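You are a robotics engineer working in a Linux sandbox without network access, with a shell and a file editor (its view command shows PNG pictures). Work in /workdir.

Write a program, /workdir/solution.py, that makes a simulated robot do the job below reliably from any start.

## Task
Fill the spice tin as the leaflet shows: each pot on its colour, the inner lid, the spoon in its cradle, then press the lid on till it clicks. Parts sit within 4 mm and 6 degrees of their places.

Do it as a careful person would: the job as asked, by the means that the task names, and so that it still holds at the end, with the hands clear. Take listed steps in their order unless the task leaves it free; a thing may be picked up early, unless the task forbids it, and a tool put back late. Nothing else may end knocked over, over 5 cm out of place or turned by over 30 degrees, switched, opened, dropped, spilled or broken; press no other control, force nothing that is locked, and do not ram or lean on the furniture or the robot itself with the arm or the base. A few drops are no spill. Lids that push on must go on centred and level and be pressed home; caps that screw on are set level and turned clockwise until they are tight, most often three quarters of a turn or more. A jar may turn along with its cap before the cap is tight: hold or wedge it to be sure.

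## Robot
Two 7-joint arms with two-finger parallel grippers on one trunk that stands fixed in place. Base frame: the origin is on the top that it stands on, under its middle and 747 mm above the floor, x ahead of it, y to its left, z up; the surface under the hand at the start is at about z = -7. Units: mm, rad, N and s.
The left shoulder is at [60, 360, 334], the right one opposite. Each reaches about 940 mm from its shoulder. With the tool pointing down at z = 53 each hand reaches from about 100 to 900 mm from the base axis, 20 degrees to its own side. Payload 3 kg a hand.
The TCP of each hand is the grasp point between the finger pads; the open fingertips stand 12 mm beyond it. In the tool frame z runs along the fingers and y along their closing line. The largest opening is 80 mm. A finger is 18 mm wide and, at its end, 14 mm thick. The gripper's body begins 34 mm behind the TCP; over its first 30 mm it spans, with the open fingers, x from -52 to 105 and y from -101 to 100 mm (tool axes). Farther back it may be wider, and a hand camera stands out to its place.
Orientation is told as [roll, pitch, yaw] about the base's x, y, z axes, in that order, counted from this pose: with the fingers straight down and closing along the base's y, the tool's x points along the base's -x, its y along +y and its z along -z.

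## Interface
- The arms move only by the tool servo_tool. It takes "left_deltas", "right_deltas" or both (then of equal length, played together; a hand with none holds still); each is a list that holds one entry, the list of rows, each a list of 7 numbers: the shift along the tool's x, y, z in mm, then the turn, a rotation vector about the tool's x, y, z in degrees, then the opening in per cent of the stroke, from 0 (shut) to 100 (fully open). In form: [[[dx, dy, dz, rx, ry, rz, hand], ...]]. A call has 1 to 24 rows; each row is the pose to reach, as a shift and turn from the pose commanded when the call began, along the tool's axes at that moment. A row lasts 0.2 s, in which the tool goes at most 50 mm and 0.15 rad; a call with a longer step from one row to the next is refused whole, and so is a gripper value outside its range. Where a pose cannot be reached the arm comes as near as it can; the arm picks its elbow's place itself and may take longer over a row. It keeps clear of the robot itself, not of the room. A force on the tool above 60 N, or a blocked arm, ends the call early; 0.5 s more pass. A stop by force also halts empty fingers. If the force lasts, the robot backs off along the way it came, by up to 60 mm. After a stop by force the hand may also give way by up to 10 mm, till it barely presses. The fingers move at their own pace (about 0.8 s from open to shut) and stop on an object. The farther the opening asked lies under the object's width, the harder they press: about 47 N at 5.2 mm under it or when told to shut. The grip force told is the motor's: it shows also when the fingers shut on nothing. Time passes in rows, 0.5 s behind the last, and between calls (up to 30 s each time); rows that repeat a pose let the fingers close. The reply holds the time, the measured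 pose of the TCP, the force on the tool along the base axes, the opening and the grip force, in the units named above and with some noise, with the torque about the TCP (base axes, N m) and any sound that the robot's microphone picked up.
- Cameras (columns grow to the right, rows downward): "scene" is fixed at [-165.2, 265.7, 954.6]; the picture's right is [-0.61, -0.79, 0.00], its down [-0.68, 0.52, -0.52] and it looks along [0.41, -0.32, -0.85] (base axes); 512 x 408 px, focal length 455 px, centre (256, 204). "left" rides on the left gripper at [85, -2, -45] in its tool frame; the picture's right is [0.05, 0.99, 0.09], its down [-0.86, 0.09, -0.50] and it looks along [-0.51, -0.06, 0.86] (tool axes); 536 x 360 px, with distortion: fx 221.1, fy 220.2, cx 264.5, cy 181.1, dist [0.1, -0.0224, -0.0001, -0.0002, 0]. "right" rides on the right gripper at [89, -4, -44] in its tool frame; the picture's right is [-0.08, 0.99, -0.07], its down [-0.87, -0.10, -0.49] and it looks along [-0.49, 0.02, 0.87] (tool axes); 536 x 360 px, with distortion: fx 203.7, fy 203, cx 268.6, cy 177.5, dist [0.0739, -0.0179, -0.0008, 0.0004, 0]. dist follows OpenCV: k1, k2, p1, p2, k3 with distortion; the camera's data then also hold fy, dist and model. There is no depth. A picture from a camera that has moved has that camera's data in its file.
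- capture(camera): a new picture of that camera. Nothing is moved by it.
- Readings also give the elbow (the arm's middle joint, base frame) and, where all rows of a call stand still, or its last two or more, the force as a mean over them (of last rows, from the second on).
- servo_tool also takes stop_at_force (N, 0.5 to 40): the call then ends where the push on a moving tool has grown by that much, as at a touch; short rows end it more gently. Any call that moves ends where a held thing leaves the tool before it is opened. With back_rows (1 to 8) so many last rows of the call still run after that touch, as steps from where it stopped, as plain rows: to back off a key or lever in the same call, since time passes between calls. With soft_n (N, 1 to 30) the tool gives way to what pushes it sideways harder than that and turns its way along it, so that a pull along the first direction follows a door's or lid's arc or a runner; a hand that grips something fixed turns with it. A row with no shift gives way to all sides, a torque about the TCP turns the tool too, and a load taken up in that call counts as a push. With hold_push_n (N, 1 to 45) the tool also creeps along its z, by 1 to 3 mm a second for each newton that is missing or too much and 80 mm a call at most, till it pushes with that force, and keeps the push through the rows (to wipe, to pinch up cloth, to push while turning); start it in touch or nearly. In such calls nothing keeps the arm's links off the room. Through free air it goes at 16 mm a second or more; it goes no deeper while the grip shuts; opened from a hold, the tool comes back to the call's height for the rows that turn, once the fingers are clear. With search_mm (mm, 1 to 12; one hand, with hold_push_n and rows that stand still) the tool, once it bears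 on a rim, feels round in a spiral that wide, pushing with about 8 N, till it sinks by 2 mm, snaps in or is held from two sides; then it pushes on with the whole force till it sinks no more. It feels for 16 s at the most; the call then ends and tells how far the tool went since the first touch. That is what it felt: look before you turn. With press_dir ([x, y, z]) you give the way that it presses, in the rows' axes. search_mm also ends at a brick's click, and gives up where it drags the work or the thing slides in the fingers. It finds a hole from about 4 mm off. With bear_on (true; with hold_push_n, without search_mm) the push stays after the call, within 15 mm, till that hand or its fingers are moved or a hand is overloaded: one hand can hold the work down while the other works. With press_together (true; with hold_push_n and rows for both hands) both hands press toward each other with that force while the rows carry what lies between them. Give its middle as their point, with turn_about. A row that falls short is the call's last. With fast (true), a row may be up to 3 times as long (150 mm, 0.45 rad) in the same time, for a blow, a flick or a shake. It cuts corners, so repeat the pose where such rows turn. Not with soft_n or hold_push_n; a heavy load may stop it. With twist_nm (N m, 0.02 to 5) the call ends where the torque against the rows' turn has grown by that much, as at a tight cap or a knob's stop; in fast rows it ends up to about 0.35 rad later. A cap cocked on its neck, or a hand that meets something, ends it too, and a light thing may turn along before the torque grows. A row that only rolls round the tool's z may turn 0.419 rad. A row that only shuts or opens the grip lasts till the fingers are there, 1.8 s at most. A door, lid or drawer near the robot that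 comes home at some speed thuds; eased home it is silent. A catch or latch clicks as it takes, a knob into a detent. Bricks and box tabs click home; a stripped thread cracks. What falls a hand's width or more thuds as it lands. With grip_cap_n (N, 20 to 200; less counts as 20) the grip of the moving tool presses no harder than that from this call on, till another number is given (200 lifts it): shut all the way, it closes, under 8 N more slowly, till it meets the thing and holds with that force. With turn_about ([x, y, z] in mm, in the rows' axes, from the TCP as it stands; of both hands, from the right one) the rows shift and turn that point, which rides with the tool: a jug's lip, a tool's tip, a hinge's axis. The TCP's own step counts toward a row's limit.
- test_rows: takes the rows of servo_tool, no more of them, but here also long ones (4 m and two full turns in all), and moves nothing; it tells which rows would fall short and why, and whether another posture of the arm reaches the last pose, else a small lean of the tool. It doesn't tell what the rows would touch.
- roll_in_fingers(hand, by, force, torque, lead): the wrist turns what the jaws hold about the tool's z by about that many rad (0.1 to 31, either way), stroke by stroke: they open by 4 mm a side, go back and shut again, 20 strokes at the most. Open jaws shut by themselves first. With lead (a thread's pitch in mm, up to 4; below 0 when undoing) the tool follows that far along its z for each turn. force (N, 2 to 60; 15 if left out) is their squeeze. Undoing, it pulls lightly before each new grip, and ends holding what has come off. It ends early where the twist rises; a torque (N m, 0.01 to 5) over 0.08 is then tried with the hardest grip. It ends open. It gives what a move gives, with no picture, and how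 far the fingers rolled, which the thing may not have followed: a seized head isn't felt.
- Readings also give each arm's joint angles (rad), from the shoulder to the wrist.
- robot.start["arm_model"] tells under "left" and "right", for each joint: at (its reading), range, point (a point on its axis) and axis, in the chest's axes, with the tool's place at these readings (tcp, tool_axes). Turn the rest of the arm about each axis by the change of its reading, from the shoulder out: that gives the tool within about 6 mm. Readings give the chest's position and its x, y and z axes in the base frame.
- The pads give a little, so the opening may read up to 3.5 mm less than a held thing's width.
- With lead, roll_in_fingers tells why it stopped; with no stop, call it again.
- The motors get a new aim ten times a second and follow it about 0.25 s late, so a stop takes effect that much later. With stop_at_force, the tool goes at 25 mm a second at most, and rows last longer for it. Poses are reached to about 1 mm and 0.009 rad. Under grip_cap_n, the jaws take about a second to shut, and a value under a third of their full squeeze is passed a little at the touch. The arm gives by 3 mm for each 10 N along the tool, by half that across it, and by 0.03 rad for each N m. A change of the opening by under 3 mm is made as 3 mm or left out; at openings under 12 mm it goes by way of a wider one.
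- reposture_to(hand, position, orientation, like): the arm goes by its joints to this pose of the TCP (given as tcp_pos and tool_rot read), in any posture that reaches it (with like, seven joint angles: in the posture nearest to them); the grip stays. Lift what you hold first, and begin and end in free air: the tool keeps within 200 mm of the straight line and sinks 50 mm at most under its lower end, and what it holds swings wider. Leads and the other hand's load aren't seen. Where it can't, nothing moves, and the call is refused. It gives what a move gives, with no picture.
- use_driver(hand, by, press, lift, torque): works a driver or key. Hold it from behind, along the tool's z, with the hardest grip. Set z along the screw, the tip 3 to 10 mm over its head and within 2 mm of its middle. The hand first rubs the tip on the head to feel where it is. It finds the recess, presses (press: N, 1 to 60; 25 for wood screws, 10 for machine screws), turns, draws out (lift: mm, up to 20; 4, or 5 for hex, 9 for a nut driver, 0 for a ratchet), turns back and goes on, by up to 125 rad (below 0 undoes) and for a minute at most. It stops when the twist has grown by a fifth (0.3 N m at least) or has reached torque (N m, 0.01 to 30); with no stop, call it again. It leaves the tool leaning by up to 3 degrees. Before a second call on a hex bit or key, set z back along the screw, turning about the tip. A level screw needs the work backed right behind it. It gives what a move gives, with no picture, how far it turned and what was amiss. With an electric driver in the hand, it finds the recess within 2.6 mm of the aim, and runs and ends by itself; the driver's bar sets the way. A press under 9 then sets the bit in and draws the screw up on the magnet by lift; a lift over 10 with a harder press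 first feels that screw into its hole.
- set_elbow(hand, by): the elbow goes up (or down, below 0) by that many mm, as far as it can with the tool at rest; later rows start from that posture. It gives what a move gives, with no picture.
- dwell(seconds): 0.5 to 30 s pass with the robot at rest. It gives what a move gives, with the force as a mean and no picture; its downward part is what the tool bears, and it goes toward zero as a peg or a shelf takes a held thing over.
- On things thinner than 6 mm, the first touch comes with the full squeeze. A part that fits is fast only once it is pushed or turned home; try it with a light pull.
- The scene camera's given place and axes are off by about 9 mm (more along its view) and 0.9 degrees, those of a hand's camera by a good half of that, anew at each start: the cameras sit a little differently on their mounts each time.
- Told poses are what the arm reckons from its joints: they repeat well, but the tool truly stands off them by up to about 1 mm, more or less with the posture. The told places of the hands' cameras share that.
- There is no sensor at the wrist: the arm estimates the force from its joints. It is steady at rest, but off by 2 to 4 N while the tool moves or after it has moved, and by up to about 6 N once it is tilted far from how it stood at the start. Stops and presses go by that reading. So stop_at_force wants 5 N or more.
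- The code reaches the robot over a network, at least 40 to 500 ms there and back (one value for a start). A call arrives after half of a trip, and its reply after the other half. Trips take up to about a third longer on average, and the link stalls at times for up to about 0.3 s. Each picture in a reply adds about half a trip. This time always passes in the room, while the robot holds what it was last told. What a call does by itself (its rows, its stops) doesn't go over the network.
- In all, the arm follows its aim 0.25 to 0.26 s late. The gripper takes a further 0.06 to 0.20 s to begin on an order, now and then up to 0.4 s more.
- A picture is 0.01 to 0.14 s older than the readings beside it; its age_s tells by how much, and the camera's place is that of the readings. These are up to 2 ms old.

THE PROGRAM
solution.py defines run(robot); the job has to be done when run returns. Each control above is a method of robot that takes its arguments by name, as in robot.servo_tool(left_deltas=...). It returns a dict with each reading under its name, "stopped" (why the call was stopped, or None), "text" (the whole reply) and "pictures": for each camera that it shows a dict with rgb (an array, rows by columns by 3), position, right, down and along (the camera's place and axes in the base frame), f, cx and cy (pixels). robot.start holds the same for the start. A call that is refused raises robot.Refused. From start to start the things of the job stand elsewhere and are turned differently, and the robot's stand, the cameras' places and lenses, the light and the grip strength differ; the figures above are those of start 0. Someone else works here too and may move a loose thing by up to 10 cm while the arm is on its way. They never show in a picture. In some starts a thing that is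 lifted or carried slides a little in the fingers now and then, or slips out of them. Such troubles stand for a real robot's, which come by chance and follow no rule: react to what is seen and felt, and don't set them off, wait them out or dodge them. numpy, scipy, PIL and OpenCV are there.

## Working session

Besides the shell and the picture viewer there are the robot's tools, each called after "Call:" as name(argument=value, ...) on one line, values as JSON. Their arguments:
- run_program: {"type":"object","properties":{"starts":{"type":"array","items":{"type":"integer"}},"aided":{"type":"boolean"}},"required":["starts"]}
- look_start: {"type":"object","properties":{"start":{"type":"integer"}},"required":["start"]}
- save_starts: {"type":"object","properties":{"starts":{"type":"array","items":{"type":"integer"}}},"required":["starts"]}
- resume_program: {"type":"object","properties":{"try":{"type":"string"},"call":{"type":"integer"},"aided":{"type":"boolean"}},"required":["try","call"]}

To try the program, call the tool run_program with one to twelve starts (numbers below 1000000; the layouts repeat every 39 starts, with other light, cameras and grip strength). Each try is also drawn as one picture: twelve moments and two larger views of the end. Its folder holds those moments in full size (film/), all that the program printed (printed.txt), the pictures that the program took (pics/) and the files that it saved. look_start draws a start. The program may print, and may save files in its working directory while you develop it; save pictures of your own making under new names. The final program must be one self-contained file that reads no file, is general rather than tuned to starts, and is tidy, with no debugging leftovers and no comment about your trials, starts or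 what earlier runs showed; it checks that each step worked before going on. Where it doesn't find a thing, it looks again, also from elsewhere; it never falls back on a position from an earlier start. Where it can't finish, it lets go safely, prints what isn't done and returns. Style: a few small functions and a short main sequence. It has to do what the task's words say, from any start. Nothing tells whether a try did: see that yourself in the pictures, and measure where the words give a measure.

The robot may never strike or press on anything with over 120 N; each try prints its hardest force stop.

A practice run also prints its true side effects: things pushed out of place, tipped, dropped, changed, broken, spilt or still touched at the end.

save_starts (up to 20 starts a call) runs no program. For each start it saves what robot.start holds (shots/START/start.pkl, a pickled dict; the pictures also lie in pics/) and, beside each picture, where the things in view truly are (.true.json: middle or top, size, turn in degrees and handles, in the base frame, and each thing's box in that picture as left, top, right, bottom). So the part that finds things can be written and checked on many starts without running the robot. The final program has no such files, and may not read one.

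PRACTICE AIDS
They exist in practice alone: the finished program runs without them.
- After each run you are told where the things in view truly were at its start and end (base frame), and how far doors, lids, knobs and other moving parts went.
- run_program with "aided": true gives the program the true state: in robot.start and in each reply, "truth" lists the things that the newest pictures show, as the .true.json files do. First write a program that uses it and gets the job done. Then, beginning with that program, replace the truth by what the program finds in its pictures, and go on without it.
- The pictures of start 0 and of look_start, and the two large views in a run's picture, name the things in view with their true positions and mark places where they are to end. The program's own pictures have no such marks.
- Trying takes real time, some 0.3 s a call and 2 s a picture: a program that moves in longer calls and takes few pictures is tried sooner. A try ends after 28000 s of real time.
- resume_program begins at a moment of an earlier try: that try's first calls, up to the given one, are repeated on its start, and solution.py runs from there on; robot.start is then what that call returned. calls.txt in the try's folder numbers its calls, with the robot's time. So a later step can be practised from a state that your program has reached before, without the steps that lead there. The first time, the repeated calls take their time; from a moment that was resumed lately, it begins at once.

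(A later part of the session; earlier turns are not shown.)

View /workdir/tmp/sheet_055.png

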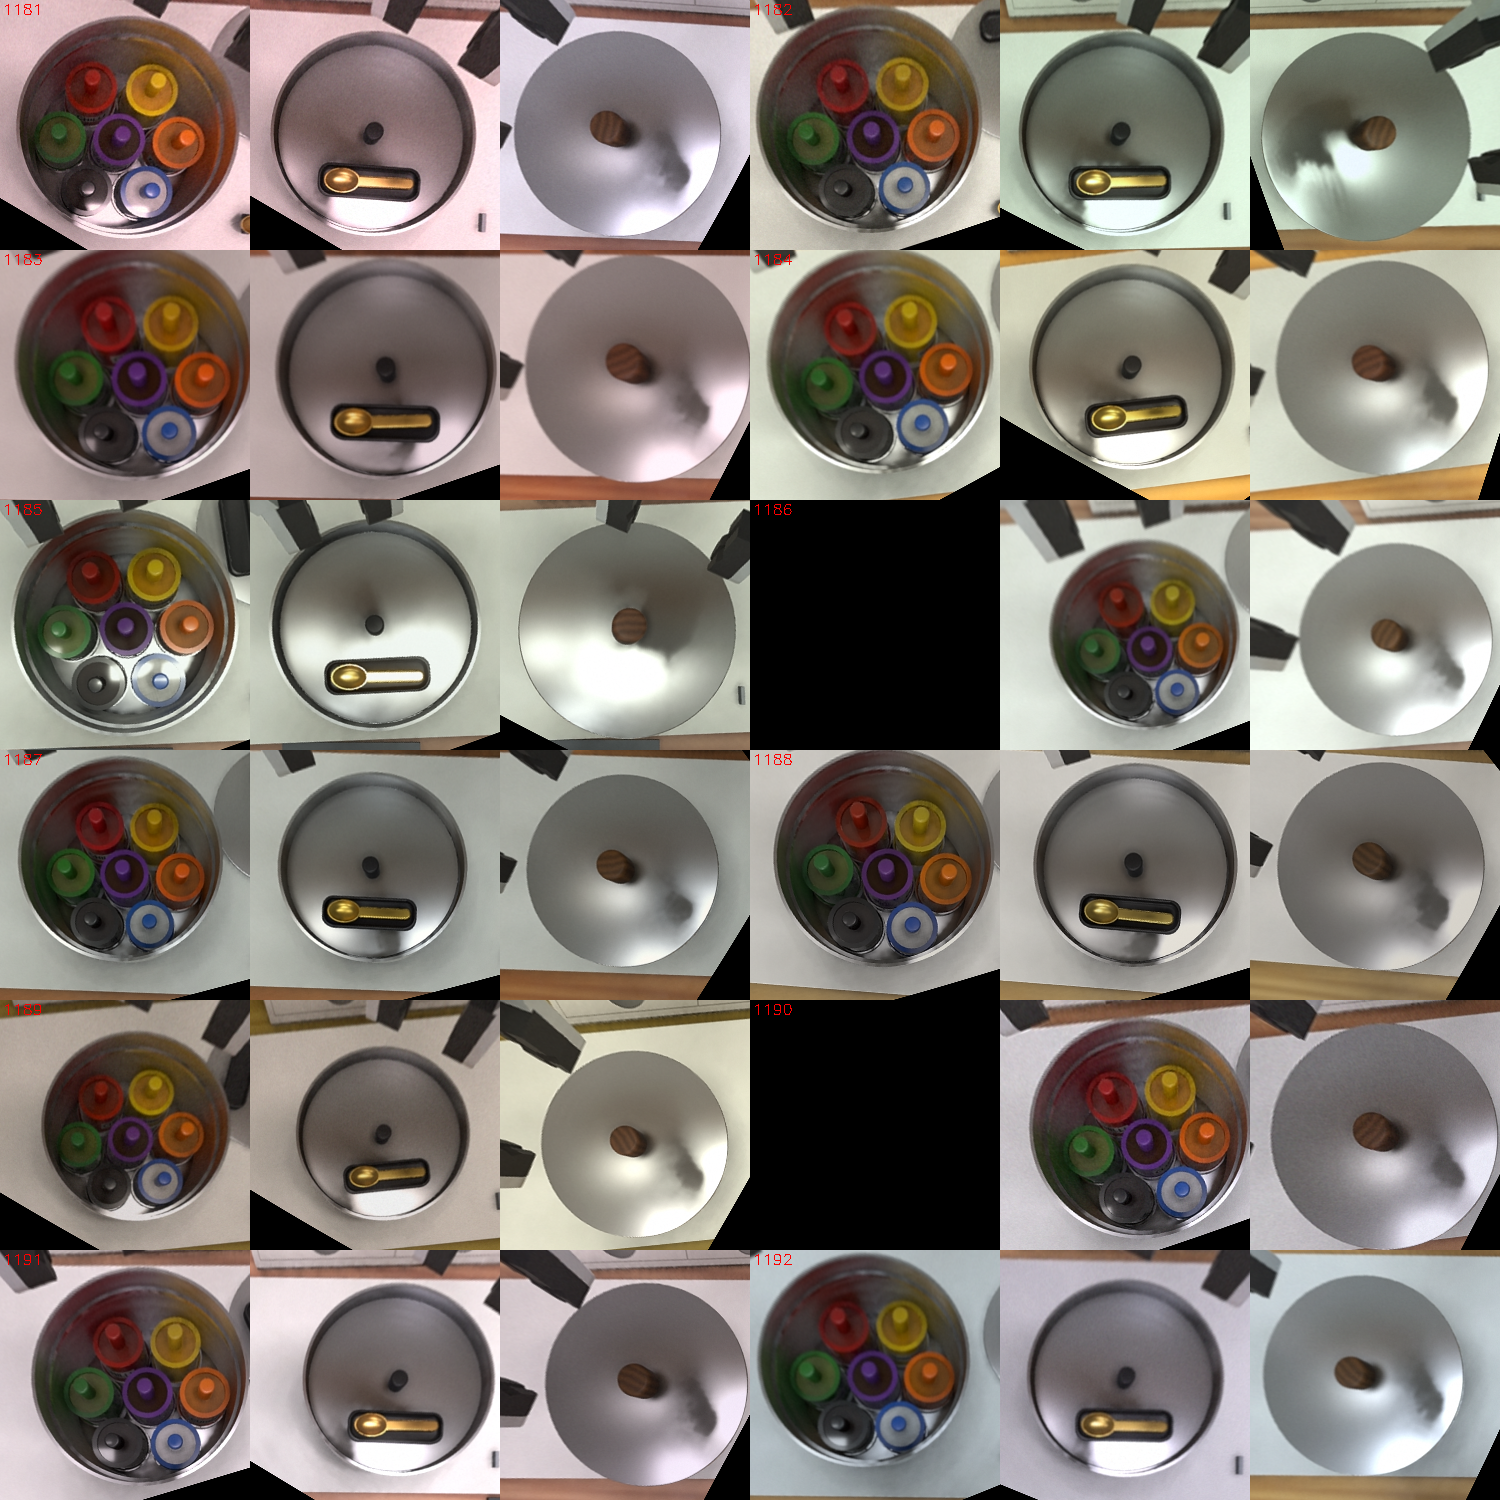

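Call:
run_program(starts=[1193,1194,1195,1196,1197,1198,1199,1200,1201,1202,1203,1204])

```text
start 1193: the program ran to its end; ended at 600 s after 409 calls; force stops 0; side effects: none; picture: runs/056_start1193/film.png
truly, at the start (base frame, mm): yellow spice pot middle [373.0, 296.0, 32.0], turned 52.0 degrees; red spice pot middle [101.0, 230.0, 32.0], turned -29.0 degrees; green spice pot middle [219.0, 127.0, 32.0], turned -147.0 degrees; black spice pot middle [259.0, 309.0, 26.0], turned 71.0 degrees; blue spice pot middle [334.0, 149.0, 32.0], turned -57.0 degrees; orange spice pot middle [200.0, 251.0, 32.0], turned 70.0 degrees; purple spice pot middle [408.0, 30.0, 32.0], turned 129.0 degrees; flat inner lid middle [378.0, -258.0, 15.0], turned -121.0 degrees; brass spice spoon middle [200.0, -255.0, 17.0], turned -84.0 degrees; spice tin lid middle [271.0, -553.0, 26.0], turned 163.0 degrees; leaflet middle [573.0, -116.0, 128.0], turned -86.0 degrees
truly, at the end (base frame, mm): flat inner lid middle [259.0, -51.0, 72.0], turned -84.0 degrees; brass spice spoon middle [215.0, -56.0, 72.0], turned -83.0 degrees; spice tin lid middle [258.0, -50.0, 87.0], turned -130.0 degrees; steel spice tin middle [258.0, -50.0, 41.0], turned -84.0 degrees; white prep board middle [294.0, -123.0, 4.0], turned -84.0 degrees; leaflet middle [573.0, -116.0, 128.0], turned -86.0 degrees; white spoon middle [398.0, 857.0, 5.0], turned -69.0 degrees; wooden tasting tray middle [407.0, 868.0, 5.0], turned -84.0 degrees; blue ramekin middle [489.0, 917.0, 22.0], turned -84.0 degrees
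Mishap with the red pot: the right arm stopped: stopped in row 2 (right hand): the arm was blocked (arm near the robot's body); the commanded pose is now the measured one.
Done: the tin is filled and its lid has clicked home.

start 1194: the program ran to its end; ended at 591 s after 359 calls; force stops 0; side effects: none; picture: runs/056_start1194/film.png
truly, at the start (base frame, mm): yellow spice pot middle [428.0, 699.0, 18.0], turned -122.0 degrees; red spice pot middle [482.0, 584.0, 29.0], turned 19.0 degrees; green spice pot middle [177.0, 597.0, 29.0], turned 6.0 degrees; black spice pot middle [483.0, 451.0, 29.0], turned 63.0 degrees; blue spice pot middle [384.0, 572.0, 29.0], turned -177.0 degrees; orange spice pot middle [188.0, 483.0, 29.0], turned 170.0 degrees; purple spice pot middle [479.0, 326.0, 29.0], turned 120.0 degrees; flat inner lid middle [431.0, 118.0, 13.0], turned 69.0 degrees; spice tin lid middle [300.0, -173.0, 25.0], turned -178.0 degrees; leaflet middle [640.0, 241.0, 126.0], turned -88.0 degrees; steel spice tin middle [323.0, 306.0, 39.0], turned -88.0 degrees; white prep board middle [355.0, 229.0, 2.0], turned -88.0 degrees
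truly, at the end (base frame, mm): spice tin lid middle [323.0, 306.0, 85.0], turned -154.0 degrees; steel spice tin middle [323.0, 306.0, 39.0], turned -88.0 degrees; white prep board middle [355.0, 229.0, 2.0], turned -88.0 degrees; green t-shirt middle [447.0, -433.0, -5.0], its own corners (two of the hem, then the upper outer ends) [[305.0, -643.0, -5.0], [606.0, -631.0, -4.0], [673.0, -322.0, -4.0], [213.0, -341.0, -4.0]], the middle of its top edge [440.0, -253.0, -5.0], 100% lying open; leaflet middle [640.0, 241.0, 126.0], turned -88.0 degrees
Done: the tin is filled and its lid has clicked home.

start 1195: the program ran to its end; ended at 1087 s after 657 calls; force stops 0; side effects: none; picture: runs/056_start1195/film.png
truly, at the start (base frame, mm): yellow spice pot middle [432.0, 124.0, 31.0], turned 33.0 degrees; red spice pot middle [415.0, 214.0, 31.0], turned -30.0 degrees; green spice pot middle [262.0, 215.0, 31.0], turned 172.0 degrees; black spice pot middle [508.0, 168.0, 31.0], turned -164.0 degrees; blue spice pot middle [477.0, 316.0, 20.0], turned -86.0 degrees; orange spice pot middle [204.0, 119.0, 31.0], turned 28.0 degrees; purple spice pot middle [362.0, 321.0, 20.0], turned -46.0 degrees; flat inner lid middle [431.0, -265.0, 15.0], turned -7.0 degrees; brass spice spoon middle [244.0, -265.0, 17.0], turned -92.0 degrees; leaflet middle [646.0, -133.0, 127.0], turned -90.0 degrees; steel spice tin middle [333.0, -68.0, 41.0], turned -92.0 degrees; white prep board middle [360.0, -145.0, 4.0], turned -92.0 degrees
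truly, at the end (base frame, mm): flat inner lid middle [316.0, -46.0, 71.0], turned -131.0 degrees; brass spice spoon middle [283.0, -17.0, 72.0], turned -131.0 degrees; spice tin lid middle [316.0, -48.0, 87.0], turned 84.0 degrees; steel spice tin middle [316.0, -48.0, 41.0], turned -131.0 degrees; white prep board middle [360.0, -145.0, 4.0], turned -92.0 degrees; wooden tasting tray middle [610.0, 790.0, 4.0], turned -95.0 degrees; white spoon middle [600.0, 781.0, 4.0], turned -80.0 degrees; blue ramekin middle [696.0, 823.0, 20.0], turned -95.0 degrees; leaflet middle [646.0, -133.0, 127.0], turned -90.0 degrees
Mishap with the purple pot: the purple pot doesn't go in.
Mishap with the yellow pot: the fingers missed the yellow pot.
Mishap with the orange pot: the left arm stopped: stopped in row 4 (left hand): the held thing left the tool; the commanded pose is now the measured one.
Mishap with the inner lid: the right arm stopped: stopped in row 4 (right hand): the held thing left the tool; the commanded pose is now the measured one.
Mishap with the inner lid: the right arm stopped: stopped in row 4 (right hand): the held thing left the tool; the commanded pose is now the measured one.
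Mishap with the inner lid: the right arm stopped: stopped in row 6 (right hand): the held thing left the tool; the commanded pose is now the measured one.
Done: the tin is filled and its lid has clicked home.

start 1196: the program ran to its end; ended at 871 s after 503 calls; force stops 0; side effects: none; picture: runs/056_start1196/film.png
truly, at the start (base frame, mm): yellow spice pot middle [248.0, 263.0, 35.0], turned 151.0 degrees; red spice pot middle [139.0, 127.0, 31.0], turned 10.0 degrees; green spice pot middle [404.0, 247.0, 35.0], turned -119.0 degrees; black spice pot middle [188.0, 226.0, 35.0], turned -166.0 degrees; blue spice pot middle [370.0, 331.0, 23.0], turned -174.0 degrees; orange spice pot middle [435.0, 3.0, 35.0], turned 3.0 degrees; purple spice pot middle [270.0, 95.0, 35.0], turned 62.0 degrees; flat inner lid middle [442.0, -259.0, 17.0], turned 89.0 degrees; brass spice spoon middle [249.0, -275.0, 19.0], turned -84.0 degrees; leaflet middle [628.0, -110.0, 129.0], turned -84.0 degrees; steel spice tin middle [309.0, -69.0, 45.0], turned -84.0 degrees; white prep board middle [345.0, -141.0, 6.0], turned -84.0 degrees
truly, at the end (base frame, mm): flat inner lid middle [310.0, -68.0, 78.0], turned -84.0 degrees; brass spice spoon middle [262.0, -72.0, 79.0], turned -84.0 degrees; spice tin lid middle [309.0, -68.0, 95.0], turned 50.0 degrees; steel spice tin middle [309.0, -68.0, 45.0], turned -84.0 degrees; white prep board middle [345.0, -141.0, 6.0], turned -84.0 degrees; wooden tasting tray middle [448.0, 830.0, 6.0], turned -70.0 degrees; leaflet middle [628.0, -110.0, 129.0], turned -84.0 degrees
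Mishap with the yellow pot: the right arm stopped: stopped in row 5 (right hand): the held thing left the tool; the commanded pose is now the measured one.
Done: the tin is filled and its lid has clicked home.

start 1197: the program ran to its end; ended at 585 s after 393 calls; force stops 0; side effects: none; picture: runs/056_start1197/film.png
truly, at the start (base frame, mm): yellow spice pot middle [236.0, 731.0, 34.0], turned -42.0 degrees; red spice pot middle [411.0, 572.0, 34.0], turned 106.0 degrees; green spice pot middle [449.0, 658.0, 34.0], turned 114.0 degrees; black spice pot middle [319.0, 817.0, 23.0], turned 178.0 degrees; blue spice pot middle [228.0, 611.0, 34.0], turned 103.0 degrees; orange spice pot middle [439.0, 755.0, 34.0], turned 120.0 degrees; purple spice pot middle [352.0, 687.0, 34.0], turned 80.0 degrees; flat inner lid middle [418.0, 227.0, 16.0], turned 73.0 degrees; brass spice spoon middle [222.0, 221.0, 17.0], turned -91.0 degrees; spice tin lid middle [238.0, -32.0, 28.0], turned 26.0 degrees; leaflet middle [620.0, 346.0, 128.0], turned -91.0 degrees; steel spice tin middle [306.0, 429.0, 45.0], turned -91.0 degrees; white prep board middle [335.0, 349.0, 4.0], turned -91.0 degrees
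truly, at the end (base frame, mm): spice tin lid middle [306.0, 429.0, 97.0], turned 98.0 degrees; steel spice tin middle [306.0, 429.0, 45.0], turned -91.0 degrees; white prep board middle [335.0, 349.0, 4.0], turned -91.0 degrees; green t-shirt middle [394.0, -317.0, -2.0], its own corners (two of the hem, then the upper outer ends) [[241.0, -520.0, -3.0], [542.0, -523.0, -2.0], [625.0, -218.0, -2.0], [164.0, -213.0, -2.0]], the middle of its top edge [395.0, -136.0, -3.0], 100% lying open; leaflet middle [620.0, 346.0, 128.0], turned -91.0 degrees
Done: the tin is filled and its lid has clicked home.

start 1198: the program ran to its end; ended at 587 s after 431 calls; force stops 0; side effects: none; picture: runs/056_start1198/film.png
truly, at the start (base frame, mm): yellow spice pot middle [522.0, 328.0, 22.0], turned 44.0 degrees; red spice pot middle [263.0, 128.0, 27.0], turned -136.0 degrees; green spice pot middle [459.0, 206.0, 27.0], turned 53.0 degrees; black spice pot middle [388.0, 329.0, 22.0], turned -76.0 degrees; blue spice pot middle [389.0, 166.0, 27.0], turned 86.0 degrees; orange spice pot middle [176.0, 246.0, 21.0], turned -10.0 degrees; purple spice pot middle [482.0, 11.0, 27.0], turned -73.0 degrees; flat inner lid middle [455.0, -235.0, 11.0], turned 79.0 degrees; brass spice spoon middle [253.0, -247.0, 13.0], turned 90.0 degrees; spice tin lid middle [311.0, -417.0, 23.0], turned 33.0 degrees; leaflet middle [657.0, -76.0, 123.0], turned -91.0 degrees; white prep board middle [366.0, -120.0, -1.0], turned -90.0 degrees; steel spice tin middle [337.0, -42.0, 37.0], turned -90.0 degrees
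truly, at the end (base frame, mm): spice tin lid middle [339.0, -39.0, 85.0], turned 39.0 degrees; green t-shirt middle [428.0, -786.0, -8.0], its own corners (two of the hem, then the upper outer ends) [[276.0, -990.0, -8.0], [577.0, -991.0, -7.0], [659.0, -686.0, -7.0], [198.0, -684.0, -7.0]], the middle of its top edge [429.0, -606.0, -8.0], 100% lying open; white prep board middle [366.0, -120.0, -1.0], turned -90.0 degrees; leaflet middle [657.0, -76.0, 123.0], turned -91.0 degrees
Mishap with the green pot: the way to the green pot has changed.
Mishap with the black pot: the left arm stopped: stopped in row 14 (left hand): the held thing left the tool; the commanded pose is now the measured one.
Done: the tin is filled and its lid has clicked home.

start 1199: the program ran to its end; ended at 527 s after 394 calls; force stops 0; side effects: none; picture: runs/056_start1199/film.png
truly, at the start (base frame, mm): yellow spice pot middle [454.0, 589.0, 25.0], turned -71.0 degrees; red spice pot middle [476.0, 341.0, 36.0], turned -19.0 degrees; green spice pot middle [443.0, 470.0, 36.0], turned 102.0 degrees; black spice pot middle [351.0, 517.0, 36.0], turned 19.0 degrees; blue spice pot middle [445.0, 401.0, 36.0], turned -53.0 degrees; orange spice pot middle [175.0, 497.0, 31.0], turned -64.0 degrees; purple spice pot middle [228.0, 364.0, 36.0], turned -30.0 degrees; flat inner lid middle [430.0, -3.0, 19.0], turned 95.0 degrees; brass spice spoon middle [249.0, -7.0, 20.0], turned -90.0 degrees; spice tin lid middle [278.0, -184.0, 32.0], turned 139.0 degrees; leaflet middle [644.0, 93.0, 131.0], turned -90.0 degrees; white prep board middle [362.0, 115.0, 7.0], turned -90.0 degrees; steel spice tin middle [332.0, 190.0, 47.0], turned -90.0 degrees
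truly, at the end (base frame, mm): spice tin lid middle [330.0, 191.0, 96.0], turned 138.0 degrees; steel spice tin middle [330.0, 191.0, 47.0], turned -90.0 degrees; white prep board middle [362.0, 115.0, 7.0], turned -90.0 degrees; green t-shirt middle [425.0, -551.0, 0.0], its own corners (two of the hem, then the upper outer ends) [[274.0, -755.0, 0.0], [575.0, -756.0, 1.0], [655.0, -450.0, 1.0], [195.0, -449.0, 1.0]], the middle of its top edge [425.0, -370.0, 0.0], 100% lying open; leaflet middle [644.0, 93.0, 131.0], turned -90.0 degrees
Done: the tin is filled and its lid has clicked home.

start 1200: the program ran to its end; ended at 685 s after 465 calls; force stops 0; side effects: none; picture: runs/056_start1200/film.png
truly, at the start (base frame, mm): yellow spice pot middle [354.0, 90.0, 37.0], turned -157.0 degrees; red spice pot middle [460.0, 37.0, 37.0], turned 72.0 degrees; green spice pot middle [468.0, 285.0, 37.0], turned 69.0 degrees; black spice pot middle [285.0, 204.0, 37.0], turned 100.0 degrees; blue spice pot middle [364.0, 234.0, 37.0], turned 167.0 degrees; purple spice pot middle [345.0, 338.0, 25.0], turned -168.0 degrees; flat inner lid middle [427.0, -286.0, 20.0], turned -119.0 degrees; spice tin lid middle [312.0, -479.0, 32.0], turned -127.0 degrees; leaflet middle [637.0, -127.0, 132.0], turned -86.0 degrees; steel spice tin middle [327.0, -51.0, 47.0], turned -88.0 degrees; white prep board middle [357.0, -130.0, 9.0], turned -88.0 degrees
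truly, at the end (base frame, mm): flat inner lid middle [326.0, -52.0, 77.0], turned -88.0 degrees; brass spice spoon middle [281.0, -53.0, 78.0], turned -88.0 degrees; spice tin lid middle [326.0, -52.0, 93.0], turned -100.0 degrees; steel spice tin middle [326.0, -52.0, 47.0], turned -88.0 degrees; white prep board middle [357.0, -130.0, 9.0], turned -88.0 degrees; leaflet middle [637.0, -127.0, 132.0], turned -86.0 degrees; white spoon middle [505.0, 888.0, 10.0], turned -72.0 degrees; wooden tasting tray middle [515.0, 898.0, 10.0], turned -87.0 degrees
Mishap with the purple pot: the left arm stopped: stopped in row 4 (left hand): the held thing left the tool; the commanded pose is now the measured one.
Mishap with the green pot: the right arm stopped: stopped in row 4 (right hand): the held thing left the tool; the commanded pose is now the measured one.
Mishap with the green pot: the right arm stopped: stopped in row 2 (right hand): the held thing left the tool; the commanded pose is now the measured one.
Done: the tin is filled and its lid has clicked home.

start 1201: the program ran to its end; ended at 500 s after 385 calls; force stops 0; side effects: none; picture: runs/056_start1201/film.png
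truly, at the start (base frame, mm): yellow spice pot middle [442.0, 638.0, 30.0], turned 36.0 degrees; red spice pot middle [254.0, 515.0, 36.0], turned -168.0 degrees; green spice pot middle [397.0, 490.0, 36.0], turned 95.0 degrees; black spice pot middle [330.0, 643.0, 24.0], turned -165.0 degrees; blue spice pot middle [464.0, 263.0, 36.0], turned -37.0 degrees; orange spice pot middle [137.0, 529.0, 30.0], turned 73.0 degrees; purple spice pot middle [309.0, 398.0, 36.0], turned -160.0 degrees; flat inner lid middle [392.0, 72.0, 19.0], turned -177.0 degrees; spice tin lid middle [170.0, -114.0, 29.0], turned -175.0 degrees; leaflet middle [622.0, 203.0, 131.0], turned -86.0 degrees; white prep board middle [338.0, 186.0, 8.0], turned -86.0 degrees; steel spice tin middle [306.0, 260.0, 46.0], turned -86.0 degrees
truly, at the end (base frame, mm): spice tin lid middle [305.0, 260.0, 93.0], turned -155.0 degrees; steel spice tin middle [305.0, 260.0, 46.0], turned -86.0 degrees; white prep board middle [338.0, 186.0, 8.0], turned -86.0 degrees; green t-shirt middle [444.0, -474.0, 1.0], its own corners (two of the hem, then the upper outer ends) [[306.0, -688.0, 0.0], [607.0, -669.0, 1.0], [668.0, -359.0, 2.0], [208.0, -387.0, 2.0]], the middle of its top edge [433.0, -294.0, 0.0], 100% lying open; leaflet middle [622.0, 203.0, 131.0], turned -86.0 degrees
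Done: the tin is filled and its lid has clicked home.

start 1202: the program ran to its end; ended at 622 s after 404 calls; force stops 0; side effects: none; picture: runs/056_start1202/film.png
truly, at the start (base frame, mm): yellow spice pot middle [421.0, 335.0, 18.0], turned -30.0 degrees; red spice pot middle [312.0, 179.0, 29.0], turned 17.0 degrees; green spice pot middle [439.0, 233.0, 29.0], turned -106.0 degrees; black spice pot middle [299.0, 287.0, 24.0], turned 103.0 degrees; blue spice pot middle [213.0, 72.0, 29.0], turned 42.0 degrees; orange spice pot middle [208.0, 223.0, 29.0], turned -148.0 degrees; purple spice pot middle [451.0, -66.0, 29.0], turned -46.0 degrees; flat inner lid middle [407.0, -247.0, 13.0], turned 163.0 degrees; brass spice spoon middle [221.0, -273.0, 15.0], turned -87.0 degrees; spice tin lid middle [308.0, -457.0, 25.0], turned 31.0 degrees; leaflet middle [617.0, -162.0, 125.0], turned -88.0 degrees; white prep board middle [325.0, -146.0, 2.0], turned -87.0 degrees; steel spice tin middle [293.0, -73.0, 39.0], turned -87.0 degrees
truly, at the end (base frame, mm): yellow spice pot middle [347.0, -100.0, 33.0], turned -31.0 degrees; red spice pot middle [344.0, -41.0, 33.0], turned -60.0 degrees; purple spice pot middle [293.0, -74.0, 33.0], turned -58.0 degrees; flat inner lid middle [294.0, -73.0, 70.0], turned -88.0 degrees; brass spice spoon middle [247.0, -77.0, 70.0], turned -88.0 degrees; spice tin lid middle [293.0, -73.0, 85.0], turned 83.0 degrees; steel spice tin middle [293.0, -73.0, 39.0], turned -87.0 degrees; white prep board middle [325.0, -146.0, 2.0], turned -87.0 degrees; white spoon middle [485.0, 793.0, 3.0], turned -67.0 degrees; wooden tasting tray middle [493.0, 804.0, 3.0], turned -82.0 degrees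; blue ramekin middle [571.0, 855.0, 19.0], turned -82.0 degrees; leaflet middle [617.0, -162.0, 125.0], turned -88.0 degrees
Mishap with the spoon: the spoon is out of reach.
Done: the tin is filled and its lid has clicked home.

start 1203: the program ran to its end; ended at 555 s after 393 calls; force stops 0; side effects: none; picture: runs/056_start1203/film.png
truly, at the start (base frame, mm): yellow spice pot middle [437.0, 162.0, 33.0], turned 150.0 degrees; green spice pot middle [357.0, 243.0, 33.0], turned 71.0 degrees; blue spice pot middle [465.0, 76.0, 33.0], turned -154.0 degrees; orange spice pot middle [421.0, 274.0, 33.0], turned -171.0 degrees; purple spice pot middle [368.0, 141.0, 33.0], turned 143.0 degrees; flat inner lid middle [444.0, -255.0, 16.0], turned 64.0 degrees; brass spice spoon middle [243.0, -251.0, 18.0], turned -119.0 degrees; spice tin lid middle [304.0, -523.0, 29.0], turned -73.0 degrees; leaflet middle [644.0, -122.0, 128.0], turned -90.0 degrees; white prep board middle [360.0, -124.0, 4.0], turned -90.0 degrees; steel spice tin middle [330.0, -49.0, 44.0], turned -90.0 degrees
truly, at the end (base frame, mm): blue spice pot middle [273.0, -81.0, 37.0], turned -165.0 degrees; purple spice pot middle [328.0, -50.0, 37.0], turned 150.0 degrees; flat inner lid middle [329.0, -49.0, 76.0], turned -90.0 degrees; brass spice spoon middle [280.0, -50.0, 77.0], turned -90.0 degrees; spice tin lid middle [328.0, -49.0, 93.0], turned -27.0 degrees; steel spice tin middle [328.0, -49.0, 44.0], turned -89.0 degrees; white prep board middle [360.0, -124.0, 4.0], turned -90.0 degrees; wooden tasting tray middle [563.0, 861.0, 5.0], turned -99.0 degrees; leaflet middle [644.0, -122.0, 128.0], turned -90.0 degrees
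Mishap with the inner lid: the way to the inner lid has changed.
Done: the tin is filled and its lid has clicked home.

start 1204: the program ran to its end; ended at 471 s after 352 calls; force stops 0; side effects: none; picture: runs/056_start1204/film.png
truly, at the start (base frame, mm): yellow spice pot middle [361.0, 738.0, 20.0], turned -2.0 degrees; red spice pot middle [395.0, 508.0, 32.0], turned -58.0 degrees; green spice pot middle [429.0, 587.0, 32.0], turned -162.0 degrees; black spice pot middle [237.0, 670.0, 32.0], turned 25.0 degrees; blue spice pot middle [543.0, 712.0, 20.0], turned -119.0 degrees; orange spice pot middle [342.0, 633.0, 32.0], turned 173.0 degrees; purple spice pot middle [244.0, 548.0, 32.0], turned -96.0 degrees; flat inner lid middle [439.0, 123.0, 15.0], turned -130.0 degrees; brass spice spoon middle [260.0, 143.0, 16.0], turned -92.0 degrees; spice tin lid middle [249.0, -120.0, 24.0], turned -37.0 degrees; leaflet middle [668.0, 259.0, 126.0], turned -92.0 degrees
truly, at the end (base frame, mm): spice tin lid middle [348.0, 341.0, 92.0], turned -30.0 degrees; steel spice tin middle [348.0, 341.0, 43.0], turned -92.0 degrees; white prep board middle [376.0, 264.0, 3.0], turned -92.0 degrees; green t-shirt middle [417.0, -403.0, -4.0], its own corners (two of the hem, then the upper outer ends) [[259.0, -602.0, -5.0], [560.0, -613.0, -4.0], [651.0, -310.0, -4.0], [190.0, -294.0, -4.0]], the middle of its top edge [423.0, -223.0, -5.0], 100% lying open; leaflet middle [668.0, 259.0, 126.0], turned -92.0 degrees
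Done: the tin is filled and its lid has clicked home.
```

```bash
cd /workdir && sed -n 1,480p solution.py
```

```text
"""Fill the spice tin: seven pots, the inner lid, the spoon, then press the lid on.

Lengths are in mm. A pose is a 4 x 4 matrix in the base frame; a thing's own frame lies
in the middle of its foot, with z up. Things are found by matching their outlines to the
pictures of the hand cameras.
"""
import copy
import itertools
import re
from collections import namedtuple
from contextlib import suppress

import cv2
import numpy as np
from numpy.lib.stride_tricks import sliding_window_view
from numpy.linalg import inv, norm
from scipy.optimize import linear_sum_assignment
from scipy.spatial.transform import Rotation


# ---------------------------------------------------------------- poses

def shift(x=0.0, y=0.0, z=0.0):
    pose = np.eye(4)
    pose[:3, 3] = x, y, z
    return pose


def turn(x=0.0, y=0.0, z=0.0):
    pose = np.eye(4)
    pose[:3, :3] = cv2.Rodrigues(np.array([x, y, z], float))[0]
    return pose


def grow(factor):
    return np.diag([factor, factor, factor, 1.0])


def apply(pose, points):
    return points @ pose[:3, :3].T + pose[:3, 3]


def apart(poses, pose):
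    """How far poses are from a pose, with a degree counting about as much as 1.5 mm."""
    return norm((poses - pose) @ grow(60), axis=(-2, -1))


def heading(pose):
    """The turn about the vertical of a roughly upright frame."""
    return np.arctan2(pose[1, 0] - pose[0, 1], pose[0, 0] + pose[1, 1])


def wrap(angle):
    return (angle + np.pi) % (2 * np.pi) - np.pi


def around(count):
    return np.arange(count) * 2 * np.pi / count


def unit(vectors):
    return vectors / (norm(vectors, axis=-1, keepdims=True) + 1e-9)


def lattice(*axes):
    return np.array(list(itertools.product(*axes)), float)


DOWN = turn(y=np.pi)


# ---------------------------------------------------------------- the parts

def loop(half_x, half_y=None, x=0.0, y=0.0, corner=None):
    """Evenly spaced points, anticlockwise, on a circle, an oval or a rounded box."""
    half = np.array([half_x, half_y or half_x], float)
    bend = half if corner is None else corner
    angle = (np.arange(73) + 0.5) * np.pi / 36
    rays = np.c_[np.cos(angle), np.sin(angle)]
    points = (x, y) + np.sign(rays) * (half - bend) + rays * bend
    run = np.r_[0, np.cumsum(norm(np.diff(points, axis=0), axis=1))]
    stops = np.linspace(0, run[-1], int(16 + run[-1] / 7), endpoint=False)
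    return np.column_stack([np.interp(stops, run, column) for column in points.T])


def at_height(plan, z):
    return np.concatenate([plan, np.full((len(plan), 1), z)], axis=1)


def disc(radius, bottom, top):
    return 0, 0, 0, radius, bottom, top


# Sizes are those of a set with a 200 mm tin; the true scale is measured on the tin.
# walls: (loop, bottom, top); tubes: (x, y, inner radius, outer radius, bottom, top);
# skin: points that show the colour.
Shape = namedtuple("Shape", "walls tubes skin holds is_round")
# A place to grip: how wide it is, the fingertips' height and x, how far askew they come, what it counts against it.
Hold = namedtuple("Hold", "width tips x askew price", defaults=(0, 0, 0))

WELLS = np.r_[[(0.0, 0.0)], 63.4 * np.c_[np.cos(around(6)), np.sin(around(6))]]
FLOOR, WELL_TOP, LEDGE, LID_SEAT, RIM = 4.0, 14.0, 60.0, 64.0, 74.0
CRADLE = shift(0, -48, LEDGE + 6)
BOARD, SPOON_REST = 12.0, 7.0
ON_SIDE, ON_KNOB = 1.57, 2.43  # the tilts at which a toppled pot rests

TIN = Shape(
    walls=[(loop(99.8), RIM, RIM), (loop(96.5), RIM, RIM), (loop(93), LEDGE, LEDGE)]
    + [(loop(21.5, x=x, y=y), 4.4, 4.4) for x, y in WELLS],
    tubes=[(0, 0, 96.5, 100, 0, RIM), (0, 0, 93, 100, 0, LEDGE), disc(93, -60, FLOOR)]
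    + [(x, y, 29, 31.7, 0, WELL_TOP) for x, y in WELLS],
    skin=at_height(loop(12), 4.4), holds=[], is_round=False)
POT = Shape(
    walls=[(loop(27.4), 1.0, 36.1), (loop(27.5), 36.1, 36.1), (loop(22.3), 36.3, 36.3),
           (loop(7.8), 34.3, 52.2)],
    tubes=[disc(27.3, 0, 34), (0, 0, 22.3, 27.3, 0, 36), disc(7.8, 34, 52.7)],
    skin=np.vstack([at_height(loop(r), z) for r, z in ((27.5, 7), (27.5, 30), (25, 36), (8, 46))]),
    holds=[Hold(15.5, 38), Hold(15.5, 42.5, price=6)], is_round=True)
INNER_LID = Shape(
    walls=[(loop(95.6), 2.2, 2.2), (loop(9), 3, 17.5), (loop(50, 17, y=-48, corner=11), 3, 9.5)],
    tubes=[disc(95.6, 0, 2.5), disc(9, 3, 18.3)]
    + [(x, -48, 0, 15, 3, 6) for x in (-33, -11, 11, 33)],
    skin=np.vstack([at_height(loop(5), 18.3), at_height(loop(40, 9, y=-48), 6)]),
    holds=[Hold(18, 4.5)], is_round=False)
SPOON = Shape(
    walls=[(loop(17.1, 12.2, x=-27), 7.7, 7.7), (loop(15.7, 10.8, x=-27), 7.7, 7.7),
           (loop(27.1, 5.4, x=16.5, corner=4), 3.5, 5)],
    tubes=[(-27, 0, 0, 11, 0, 8)] + [(x, 0, 0, 4.5, 0, 8) for x in range(-11, 40, 10)],
    skin=np.vstack([at_height(loop(12, 7, x=-27), 8), at_height(loop(22, 2, x=17), 8)]),
    holds=[Hold(11, 3, x, price=x / 20) for x in (2, 17, 33)] + [Hold(24, 3, -27, price=1.5)]
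    + [Hold(11, 3, 15, askew, price=7 * abs(askew)) for askew in (-1, -0.6, 0.6, 1)], is_round=False)
LID = Shape(
    walls=[(loop(103.8), 22, 22), (loop(104.4), 0, 21.2), (loop(15), 22.5, 42.5)],
    tubes=[disc(104.4, 0, 21.5), disc(15, 22, 44)],
    skin=np.vstack([at_height(loop(9), 44), at_height(loop(15.2), 34)]),
    holds=[Hold(30, 26.5)], is_round=True)

# Colours as red, green and blue shares of the white board's.
POT_COLOURS = {  # in the leaflet's order
    "purple": (0.54, 0.37, 0.66), "red": (0.74, 0.29, 0.28), "yellow": (0.94, 0.81, 0.27),
    "orange": (0.95, 0.53, 0.28), "green": (0.36, 0.57, 0.33), "blue": (0.33, 0.47, 0.79),
    "black": (0.32, 0.30, 0.28)}
BRASS, WALNUT, CHARCOAL = (0.74, 0.62, 0.29), (0.50, 0.38, 0.30), (0.29, 0.29, 0.29)


class Thing:
    """A shape with a size and a pose; a part also has a colour and a seat in the tin."""

    def __init__(self, name, shape, scale=1.0, pose=None, colour=None, seat=None):
        self.name, self.shape, self.scale, self.pose = name, shape, scale, pose
        self.colour, self.seat = colour, seat
        self.radius = scale * max(np.hypot(x, y) + r for x, y, _, r, _, _ in shape.tubes)
        self.height = scale * max(tube[5] for tube in shape.tubes)
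        self.is_wide = self.radius > 60

    def at(self, pose):
        twin = copy.copy(self)
        twin.pose = pose
        return twin

    @property
    def middle(self):
        return apply(self.pose, np.array([0, 0, self.height / 2]))

    @property
    def corners(self):
        return apply(self.frame, np.vstack([at_height(plan, z) for plan, *ends in self.shape.walls for z in ends]))

    @property
    def is_toppled(self):
        return self.shape is POT and self.pose[2, 2] < 0.6

    @property
    def frame(self):
        return self.pose @ grow(self.scale)

    def settled(self):
        """This thing, turned about its middle to the nearest tilt at which it can rest on a flat top."""
        tilt = np.arccos(np.clip(self.pose[2, 2], -1, 1))
        change = min(np.array([0, ON_SIDE, ON_KNOB] if self.shape is POT else [0]) - tilt, key=abs)
        axis = unit(np.cross((0, 0, 1), self.pose[:3, 2]))
        return self.at(shift(*self.middle) @ turn(*change * axis) @ shift(*-self.middle) @ self.pose)

    def resting(self, attitude, level):
        """This thing at the origin in that attitude, with its lowest point at that level."""
        return self.at(shift(z=level - self.at(attitude).corners[:, 2].min()) @ attitude)

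    def hides(self, points, eye):
        """Which of the points lie behind this thing, seen from the eye."""
        points, eye = apply(inv(self.frame), points), apply(inv(self.frame), eye)
        x, y, inner, outer, bottom, top = np.array(self.shape.tubes).T[..., None]
        dx, dy, dz = (eye - points).T + 1e-9
        px, py = points[:, 0] - x, points[:, 1] - y
        ends = (np.array([bottom + 0.6, top - 0.6]) - points[:, 2]) / dz
        enter, leave = np.clip(np.sort(ends, axis=0), 0, 1)
        nearest = np.clip(-(px * dx + py * dy) / (dx * dx + dy * dy), enter, leave)
        first, middle, last = (np.hypot(px + t * dx, py + t * dy) for t in (enter, nearest, leave))
        crossed = (middle < outer - 0.6) & (np.maximum(first, last) > inner + 0.6)
        return (crossed & (leave > enter)).any(axis=0)

    def distance(self, points):
        """How far the points are from this thing (below zero inside it)."""
        px, py, pz = np.moveaxis(apply(inv(self.frame), points), -1, 0)
        least = np.inf
        for x, y, inner, outer, bottom, top in self.shape.tubes:
            radius = np.sqrt((px - x) ** 2 + (py - y) ** 2)
            across = np.maximum(radius - outer, inner - radius)
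            least = np.minimum(least, np.maximum(across, np.maximum(pz - top, bottom - pz)))
        return least * self.scale

    def offset(self, pose):
        """How far this thing is from that pose, in mm and in degrees."""
        step = inv(pose) @ self.pose
        cosine = step[2, 2] if self.shape.is_round else (np.trace(step[:3, :3]) - 1) / 2
        return norm(self.middle - self.at(pose).middle), np.degrees(np.arccos(np.clip(cosine, -1, 1)))


def silhouette(shape, eye):
    """Points on the outline of a shape as the eye sees it, and the outline's directions."""
    points, tangents = [], []
    for plan, bottom, top in shape.walls:
        along = at_height(unit(np.roll(plan, -1, axis=0) - np.roll(plan, 1, axis=0)), 0)
        facing = along[:, 1] * (eye[0] - plan[:, 0]) > along[:, 0] * (eye[1] - plan[:, 1])
        for z, shown in ((top, facing != (eye[2] > top)), (bottom, facing | (eye[2] < bottom))):
            points.append(at_height(plan[shown], z))
            tangents.append(along[shown])
        flanks = plan[facing != np.roll(facing, 1)]
        for z in np.arange(bottom + 2, top - 1, 3.0):
            points.append(at_height(flanks, z))
            tangents.append(at_height(0 * flanks, 1))
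    return np.vstack(points), np.vstack(tangents)


def restings(thing, levels, tilts=(0,)):
    """The ways in which a thing may rest on those levels, at those tilts."""
    slants = [turn(tilt * np.cos(way), tilt * np.sin(way))
              for tilt in tilts for way in around(int(1 + 24 * np.sin(tilt)))]
    yaws = around(1 if thing.shape.is_round else 24 if any(tilts) else 48)
    return [thing.resting(slant @ turn(z=yaw) @ shift(z=-thing.height / 3), level)
            for slant in slants for yaw in yaws for level in levels]


def joined(tin, contents):
    """The tin and the parts in it as one thing."""
    walls, tubes = list(TIN.walls), list(TIN.tubes)
    for part in contents:
        place, z = apply(inv(tin.frame), part.middle)[:2], part.seat[2, 3]
        spin = turn(z=heading(inv(tin.pose) @ part.pose))[:2, :2]
        walls += [(plan @ spin.T + place, bottom + z, top + z) for plan, bottom, top in part.shape.walls]
        tubes += [np.add((*spin @ tube[:2], *tube[2:]), (*place, 0, 0, z, z)) for tube in part.shape.tubes]
    return Thing(tin.name, TIN._replace(walls=walls, tubes=tubes), tin.scale, tin.pose)


# ---------------------------------------------------------------- seeing

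Tiles = namedtuple("Tiles", "centres width")
CELL = 3
GAMMA = 1.75  # blurred edges keep their place only in linear light
# How far a fit is expected to shift and turn a thing.
LOOSE, AT_REST, LEVEL = (5, 5, 5, 0.1, 0.1, 0.1), (5, 5, 0.3, 0.1, 0.1, 0.1), (3, 3, 0.3, 0, 0, 0.05)
ON_TABLE, IN_HAND = (5, 5, 0, 0, 0, 0.05), (0.5, 0.5, 4, 0.01, 0.01, 0.02)
GOOD_FIT, FAIR_FIT, CLOSE_COLOUR, FAR_COLOUR = 0.5, 0.38, 0.5, 0.7
FINGER_BOXES = [lattice((-10, 10), (-1, 15.5), (-7, 12.5)), lattice((-12, 12), (6, 28), (-36, -5))]


def sample(image, pixels):
    """The image at a two-dimensional array of pixel positions."""
    return cv2.remap(image, pixels.astype(np.float32), None, cv2.INTER_LINEAR,
                     borderMode=cv2.BORDER_REPLICATE)


class View:
    """One picture of a hand camera. Its methods take points in the camera's frame."""

    def __init__(self, arm, picture):
        self.arm, self.tool, self.opening = arm, arm.pose, arm.opening
        told = np.eye(4)
        told[:3] = np.column_stack([picture[key] for key in ("right", "down", "along", "position")])
        self.mount = inv(self.tool) @ told
        self.focal = np.array([picture["f"], picture.get("fy", picture["f"])])
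        self.centre = np.array([picture["cx"], picture["cy"]])
        self.distortion = picture.get("dist", np.zeros(5))
        self.rgb = cv2.GaussianBlur(picture["rgb"].astype(np.float32), (0, 0), 0.6)
        self.haze = 0.4 * self.rgb.mean()
        self.tone = np.log(self.rgb + self.haze)

    @property
    def pose(self):
        return self.tool @ self.arm.camera_fix @ self.mount

    def pixels(self, points):
        depth = np.maximum(points[..., 2], 0.45 * norm(points, axis=-1))
        x, y = points[..., 0] / depth, points[..., 1] / depth
        k1, k2, p1, p2, k3 = self.distortion
        square = x * x + y * y
        gain = 1 + square * (k1 + square * (k2 + square * k3)) + 2 * (p1 * y + p2 * x)
        return np.stack([x * gain + p2 * square, y * gain + p1 * square], -1) * self.focal + self.centre

    def shows(self, points, past_fingers=True):
        """Which of the points fall in the picture, and not on the fingers."""
        mask = np.zeros(self.rgb.shape[:2], np.uint8)
        mask[4:-4, 4:-4] = 1
        from_tool = inv(self.pose) @ self.tool
        for box, side in itertools.product(FINGER_BOXES if past_fingers else [], (-1, 1)):
            corners = apply(from_tool, (box + (0, self.opening / 2, 0)) * (1, side, 1))
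            cv2.fillConvexPoly(mask, cv2.convexHull(self.pixels(corners).astype(np.int32)), 0)
        pixels = np.clip(self.pixels(points), 0, np.array(mask.shape[::-1]) - 1).astype(int)
        return (mask[pixels[..., 1], pixels[..., 0]] > 0) & (unit(points)[..., 2] > 0.5)

    def edges(self, points, tangents, reach):
        """For each outline point: its normal, the pixels along that to an edge, and a weight."""
        pixels = self.pixels(points)
        along = unit(self.pixels(points + 0.1 * tangents) - pixels)
        normals = along[:, ::-1] * (-1, 1)
        steps = np.arange(-np.ceil(reach) - 1, np.ceil(reach) + 1.1, 0.5)
        lines = pixels[:, None] + normals[:, None] * steps[:, None]
        both = np.array([sample(self.rgb, lines + side * along[:, None]) for side in (-0.7, 0.7)]) + 1
        mean = both.mean(axis=(0, 2), keepdims=True)
        before, after = (both / mean) ** GAMMA / GAMMA * mean / (mean + self.haze)
        slope = norm((before + after)[:, 2:] - (before + after)[:, :-2], axis=2) / 2
        askew = norm(after - before, axis=2)[:, 2:-2] / 1.4
        left, middle, right, steps = slope[:, :-2], slope[:, 1:-1], slope[:, 2:], steps[2:-2]
        strength = np.maximum(middle - 1.5 * askew, 0) * (middle >= np.maximum(left, right))
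        best = np.argmax(np.sqrt(strength) * np.exp(-(steps / reach) ** 2), axis=1)
        chosen = np.arange(len(points)), best
        fine = (right - left)[chosen] / np.maximum((2 * middle - left - right)[chosen], 1e-6)
        return normals, steps[best] + np.clip(fine, -1, 1) / 4, np.minimum(strength[chosen] / 0.07, 1)

    def edge_map(self, xs, ys, z):
        """Edge directions (as doubled angles) on a level grid, and where the grid is seen."""
        points = apply(inv(self.pose), np.dstack([*np.meshgrid(xs, ys), np.full((len(ys), len(xs)), z)]))
        blur = 0.35 * CELL * self.focal[0] / (self.pose[2, 3] - z)
        plan = sample(cv2.GaussianBlur(self.tone, (0, 0), blur), self.pixels(points))
        slope = cv2.Sobel(plan, -1, 0, 1) - 1j * cv2.Sobel(plan, -1, 1, 0)
        doubled = (slope * slope).sum(axis=2) / 64
        seen = self.shows(points)
        return seen * doubled / (np.abs(doubled) + 0.07 ** 2), seen.astype(np.float32)


def facing(views, point, count):
    """The nearest few of the views that have the point in their field."""
    sights = {view: apply(inv(view.pose), point) for view in views}
    inside = [view for view, sight in sights.items()
              if unit(sight)[2] > 0.5 and np.all(np.abs(view.pixels(sight) - view.centre) < 1.15 * view.centre)]
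    return sorted(inside, key=lambda view: norm(sights[view]))[:count]


def visible(view, points, covers):
    """Which of the points (base frame) the view shows, with those things in the way."""
    shown = view.shows(apply(inv(view.pose), points))
    for thing in covers:
        shown &= ~thing.hides(points, view.pose[:3, 3])
    return shown


def align(views, outline, placing, spread, reach):
    """Fit parameters, expected within +-spread, so that an outline lies on the pictures' edges.

    placing(parameters, view) maps the model into the camera's frame, and outline(view, that map)
    gives its visible points and tangents. Returns the parameters and the share that fits.
    """
    count = len(spread)
    x = np.zeros(count)
    for margin in np.geomspace(reach, 1, reach + 2):
        table = [np.zeros((0, count + 3))]
        for view in views:
            placed = placing(x * spread, view)
            points, tangents = outline(view, placed)
            if len(points) < 8:
                continue
            seen = apply(placed, points)
            span = max(1.5, margin * view.focal[0] / np.median(seen[:, 2]))
            normals, offsets, weights = view.edges(seen, tangents @ placed[:3, :3].T, span)
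            nudged = [apply(placing((x + d) * spread, view), points) for d in 1e-3 * np.eye(count)]
            slopes = 1e3 * ((view.pixels(np.array(nudged)) - view.pixels(seen)) * normals).sum(axis=2)
            table.append(np.c_[slopes.T, offsets, weights, np.full(len(points), span / 3)])
        table = np.vstack(table)
        slopes, (offsets, weights, slack) = table[:, :count], table[:, count:].T
        step = np.zeros(count)
        for _ in range(5):
            weighted = slopes.T * weights / (1 + ((offsets - slopes @ step) / slack) ** 2)
            step = np.linalg.solve(weighted @ slopes + np.eye(count), weighted @ offsets - x)
        x += step
    fits = np.abs(offsets - slopes @ step) < 1.5 * slack
    return x * spread, (weights * fits).sum() / (len(fits) + 10)


def outliner(thing, covers=()):
    """The outline function that align needs for a thing."""
    def outline(view, placed):
        points, tangents = silhouette(thing.shape, inv(placed)[:3, 3])
        itself = thing.at(view.pose @ placed @ grow(1 / thing.scale))
        shown = visible(view, apply(itself.frame, points), [itself, *covers])
        return points[shown], tangents[shown]
    return outline


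def fit(thing, views, covers=(), spread=LOOSE, reach=7):
    """The thing as it fits the views best near its pose, and the share of its outline that fits."""
    pivot = apply(thing.pose, np.array([0, 0, 0.7 * thing.height]))

    def posed(x):
        return thing.at(shift(*pivot + x[:3]) @ turn(*x[3:]) @ shift(*-pivot) @ thing.pose)

    covers = [other for other in covers if other.distance(pivot) < thing.radius + 120]
    x, score = align(facing(views, thing.middle, 5), outliner(thing, covers),
                     lambda x, view: inv(view.pose) @ posed(x).frame, np.array(spread), reach)
    return posed(x), score


def refit(thing, views, covers, spread=LOOSE):
    """The best of several fits, with a bonus for close ones and for a level one."""
    options = [(thing, spread, 3, 0.03), (thing, spread, 9, 0)]
    if spread is not IN_HAND:
        options.append((thing.settled(), np.minimum(spread, LEVEL), 3, 0.1))
    if spread is ON_TABLE:
        options += [(thing.at(thing.pose @ shift(x, y)), spread, 3, 0.08) for x, y in lattice((-2, 2), (-2, 2))]
    fits = [(*fit(start, views, covers, *limits), bonus) for start, *limits, bonus in options]
    return max(fits, key=lambda one: one[1] + one[2])[:2]


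def tiling(area, width=120):
    return Tiles(lattice(*(np.arange(first + width / 2, last + width / 3, width) for first, last in zip(*area))), width)


def hunt(guesses, views, tiles):
    """Slide the guesses (things at the origin) over the tiles. Yields placings of them, likeliest first."""
    size = tiles.width // CELL
    xs, ys = (np.arange(min(along) - 240, max(along) + 240, CELL) for along in tiles.centres.T)
    level = np.median([(g.pose @ shift(z=0.6 * g.height))[2, 3] for g in guesses])
    maps = {view: [sliding_window_view(m, (size, size)) for m in view.edge_map(xs, ys, level)] for view in views}
    peaks = []
    for x, y in tiles.centres:
        nearest = facing(views, np.array([x, y, level]), 4)
        for guess in guesses if nearest else []:
            placed = guess.at(shift(x, y) @ guess.pose)
            votes, voters = np.zeros((size, size)), 0.5
            for view in nearest:
                eye, (edges, seen) = view.pose[:3, 3], maps[view]
                points, tangents = silhouette(guess.shape, apply(inv(placed.frame), eye))
                strokes = apply(placed.frame, np.array([points[::2], points[::2] + 0.1 * tangents[::2]]))
                rays = strokes[:, ~placed.hides(strokes[0], eye)] - eye
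                spots, ahead = eye[:2] + rays[..., :2] * (level - eye[2]) / rays[..., 2:]
                cells, once = np.unique(np.round((spots - (xs[0], ys[0])) / CELL), axis=0, return_index=True)
                column, row = np.clip(cells.astype(int) - size // 2, 0, (len(xs) - size, len(ys) - size)).T
                doubled = ((unit(ahead - spots)[once] @ (1, -1j)) ** 2).astype(np.complex64)
                votes += np.tensordot(doubled, edges[row, column], 1).real / len(row)
                voters += seen[row[::4], column[::4]].mean(axis=0)
            votes = cv2.GaussianBlur(votes / voters, (0, 0), 0.6)
            for row, column in np.argwhere((votes == cv2.dilate(votes, np.ones((13, 13)))) & (votes > 0.1)):
                spot = (x, y) + CELL * (np.array([column, row]) - size // 2)
                peaks.append((votes[row, column], spot, guess))
    taken = np.zeros((0, 2))
    for _, spot, guess in sorted(peaks, key=lambda peak: -peak[0]):
        if np.sum(norm(taken - spot, axis=1) < 30) < 3 + len(guesses) // 20:
            taken = np.vstack([taken, spot])
            yield guess.at(shift(*spot) @ guess.pose)


def colours_at(points, views, covers):
    """The colours that the views show at the points, as shares of white."""
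    found = [np.zeros((0, 3))]
    for view in views:
        colours = sample(view.rgb, view.pixels(apply(inv(view.pose), points))[None])[0]
        found.append(colours[visible(view, points, covers)] / view.arm.white)
    return np.vstack(found)


def colour_gap(colours, wanted, share=0.35):
    """How unlike the wanted colour the best share of the samples is; the rest may be glare or labels."""
    def traits(rgb):
        grey = np.mean(rgb, axis=-1, keepdims=True)
        hue = (rgb - grey) / np.hypot(norm(rgb - grey, axis=-1, keepdims=True), 0.17)
        return np.concatenate([hue, 0.45 * np.log(grey + 0.15)], axis=-1)

    if len(colours) < 5:
        return 1.0
    return np.quantile(norm(traits(colours) - traits(np.array(wanted)), axis=1), share)
```

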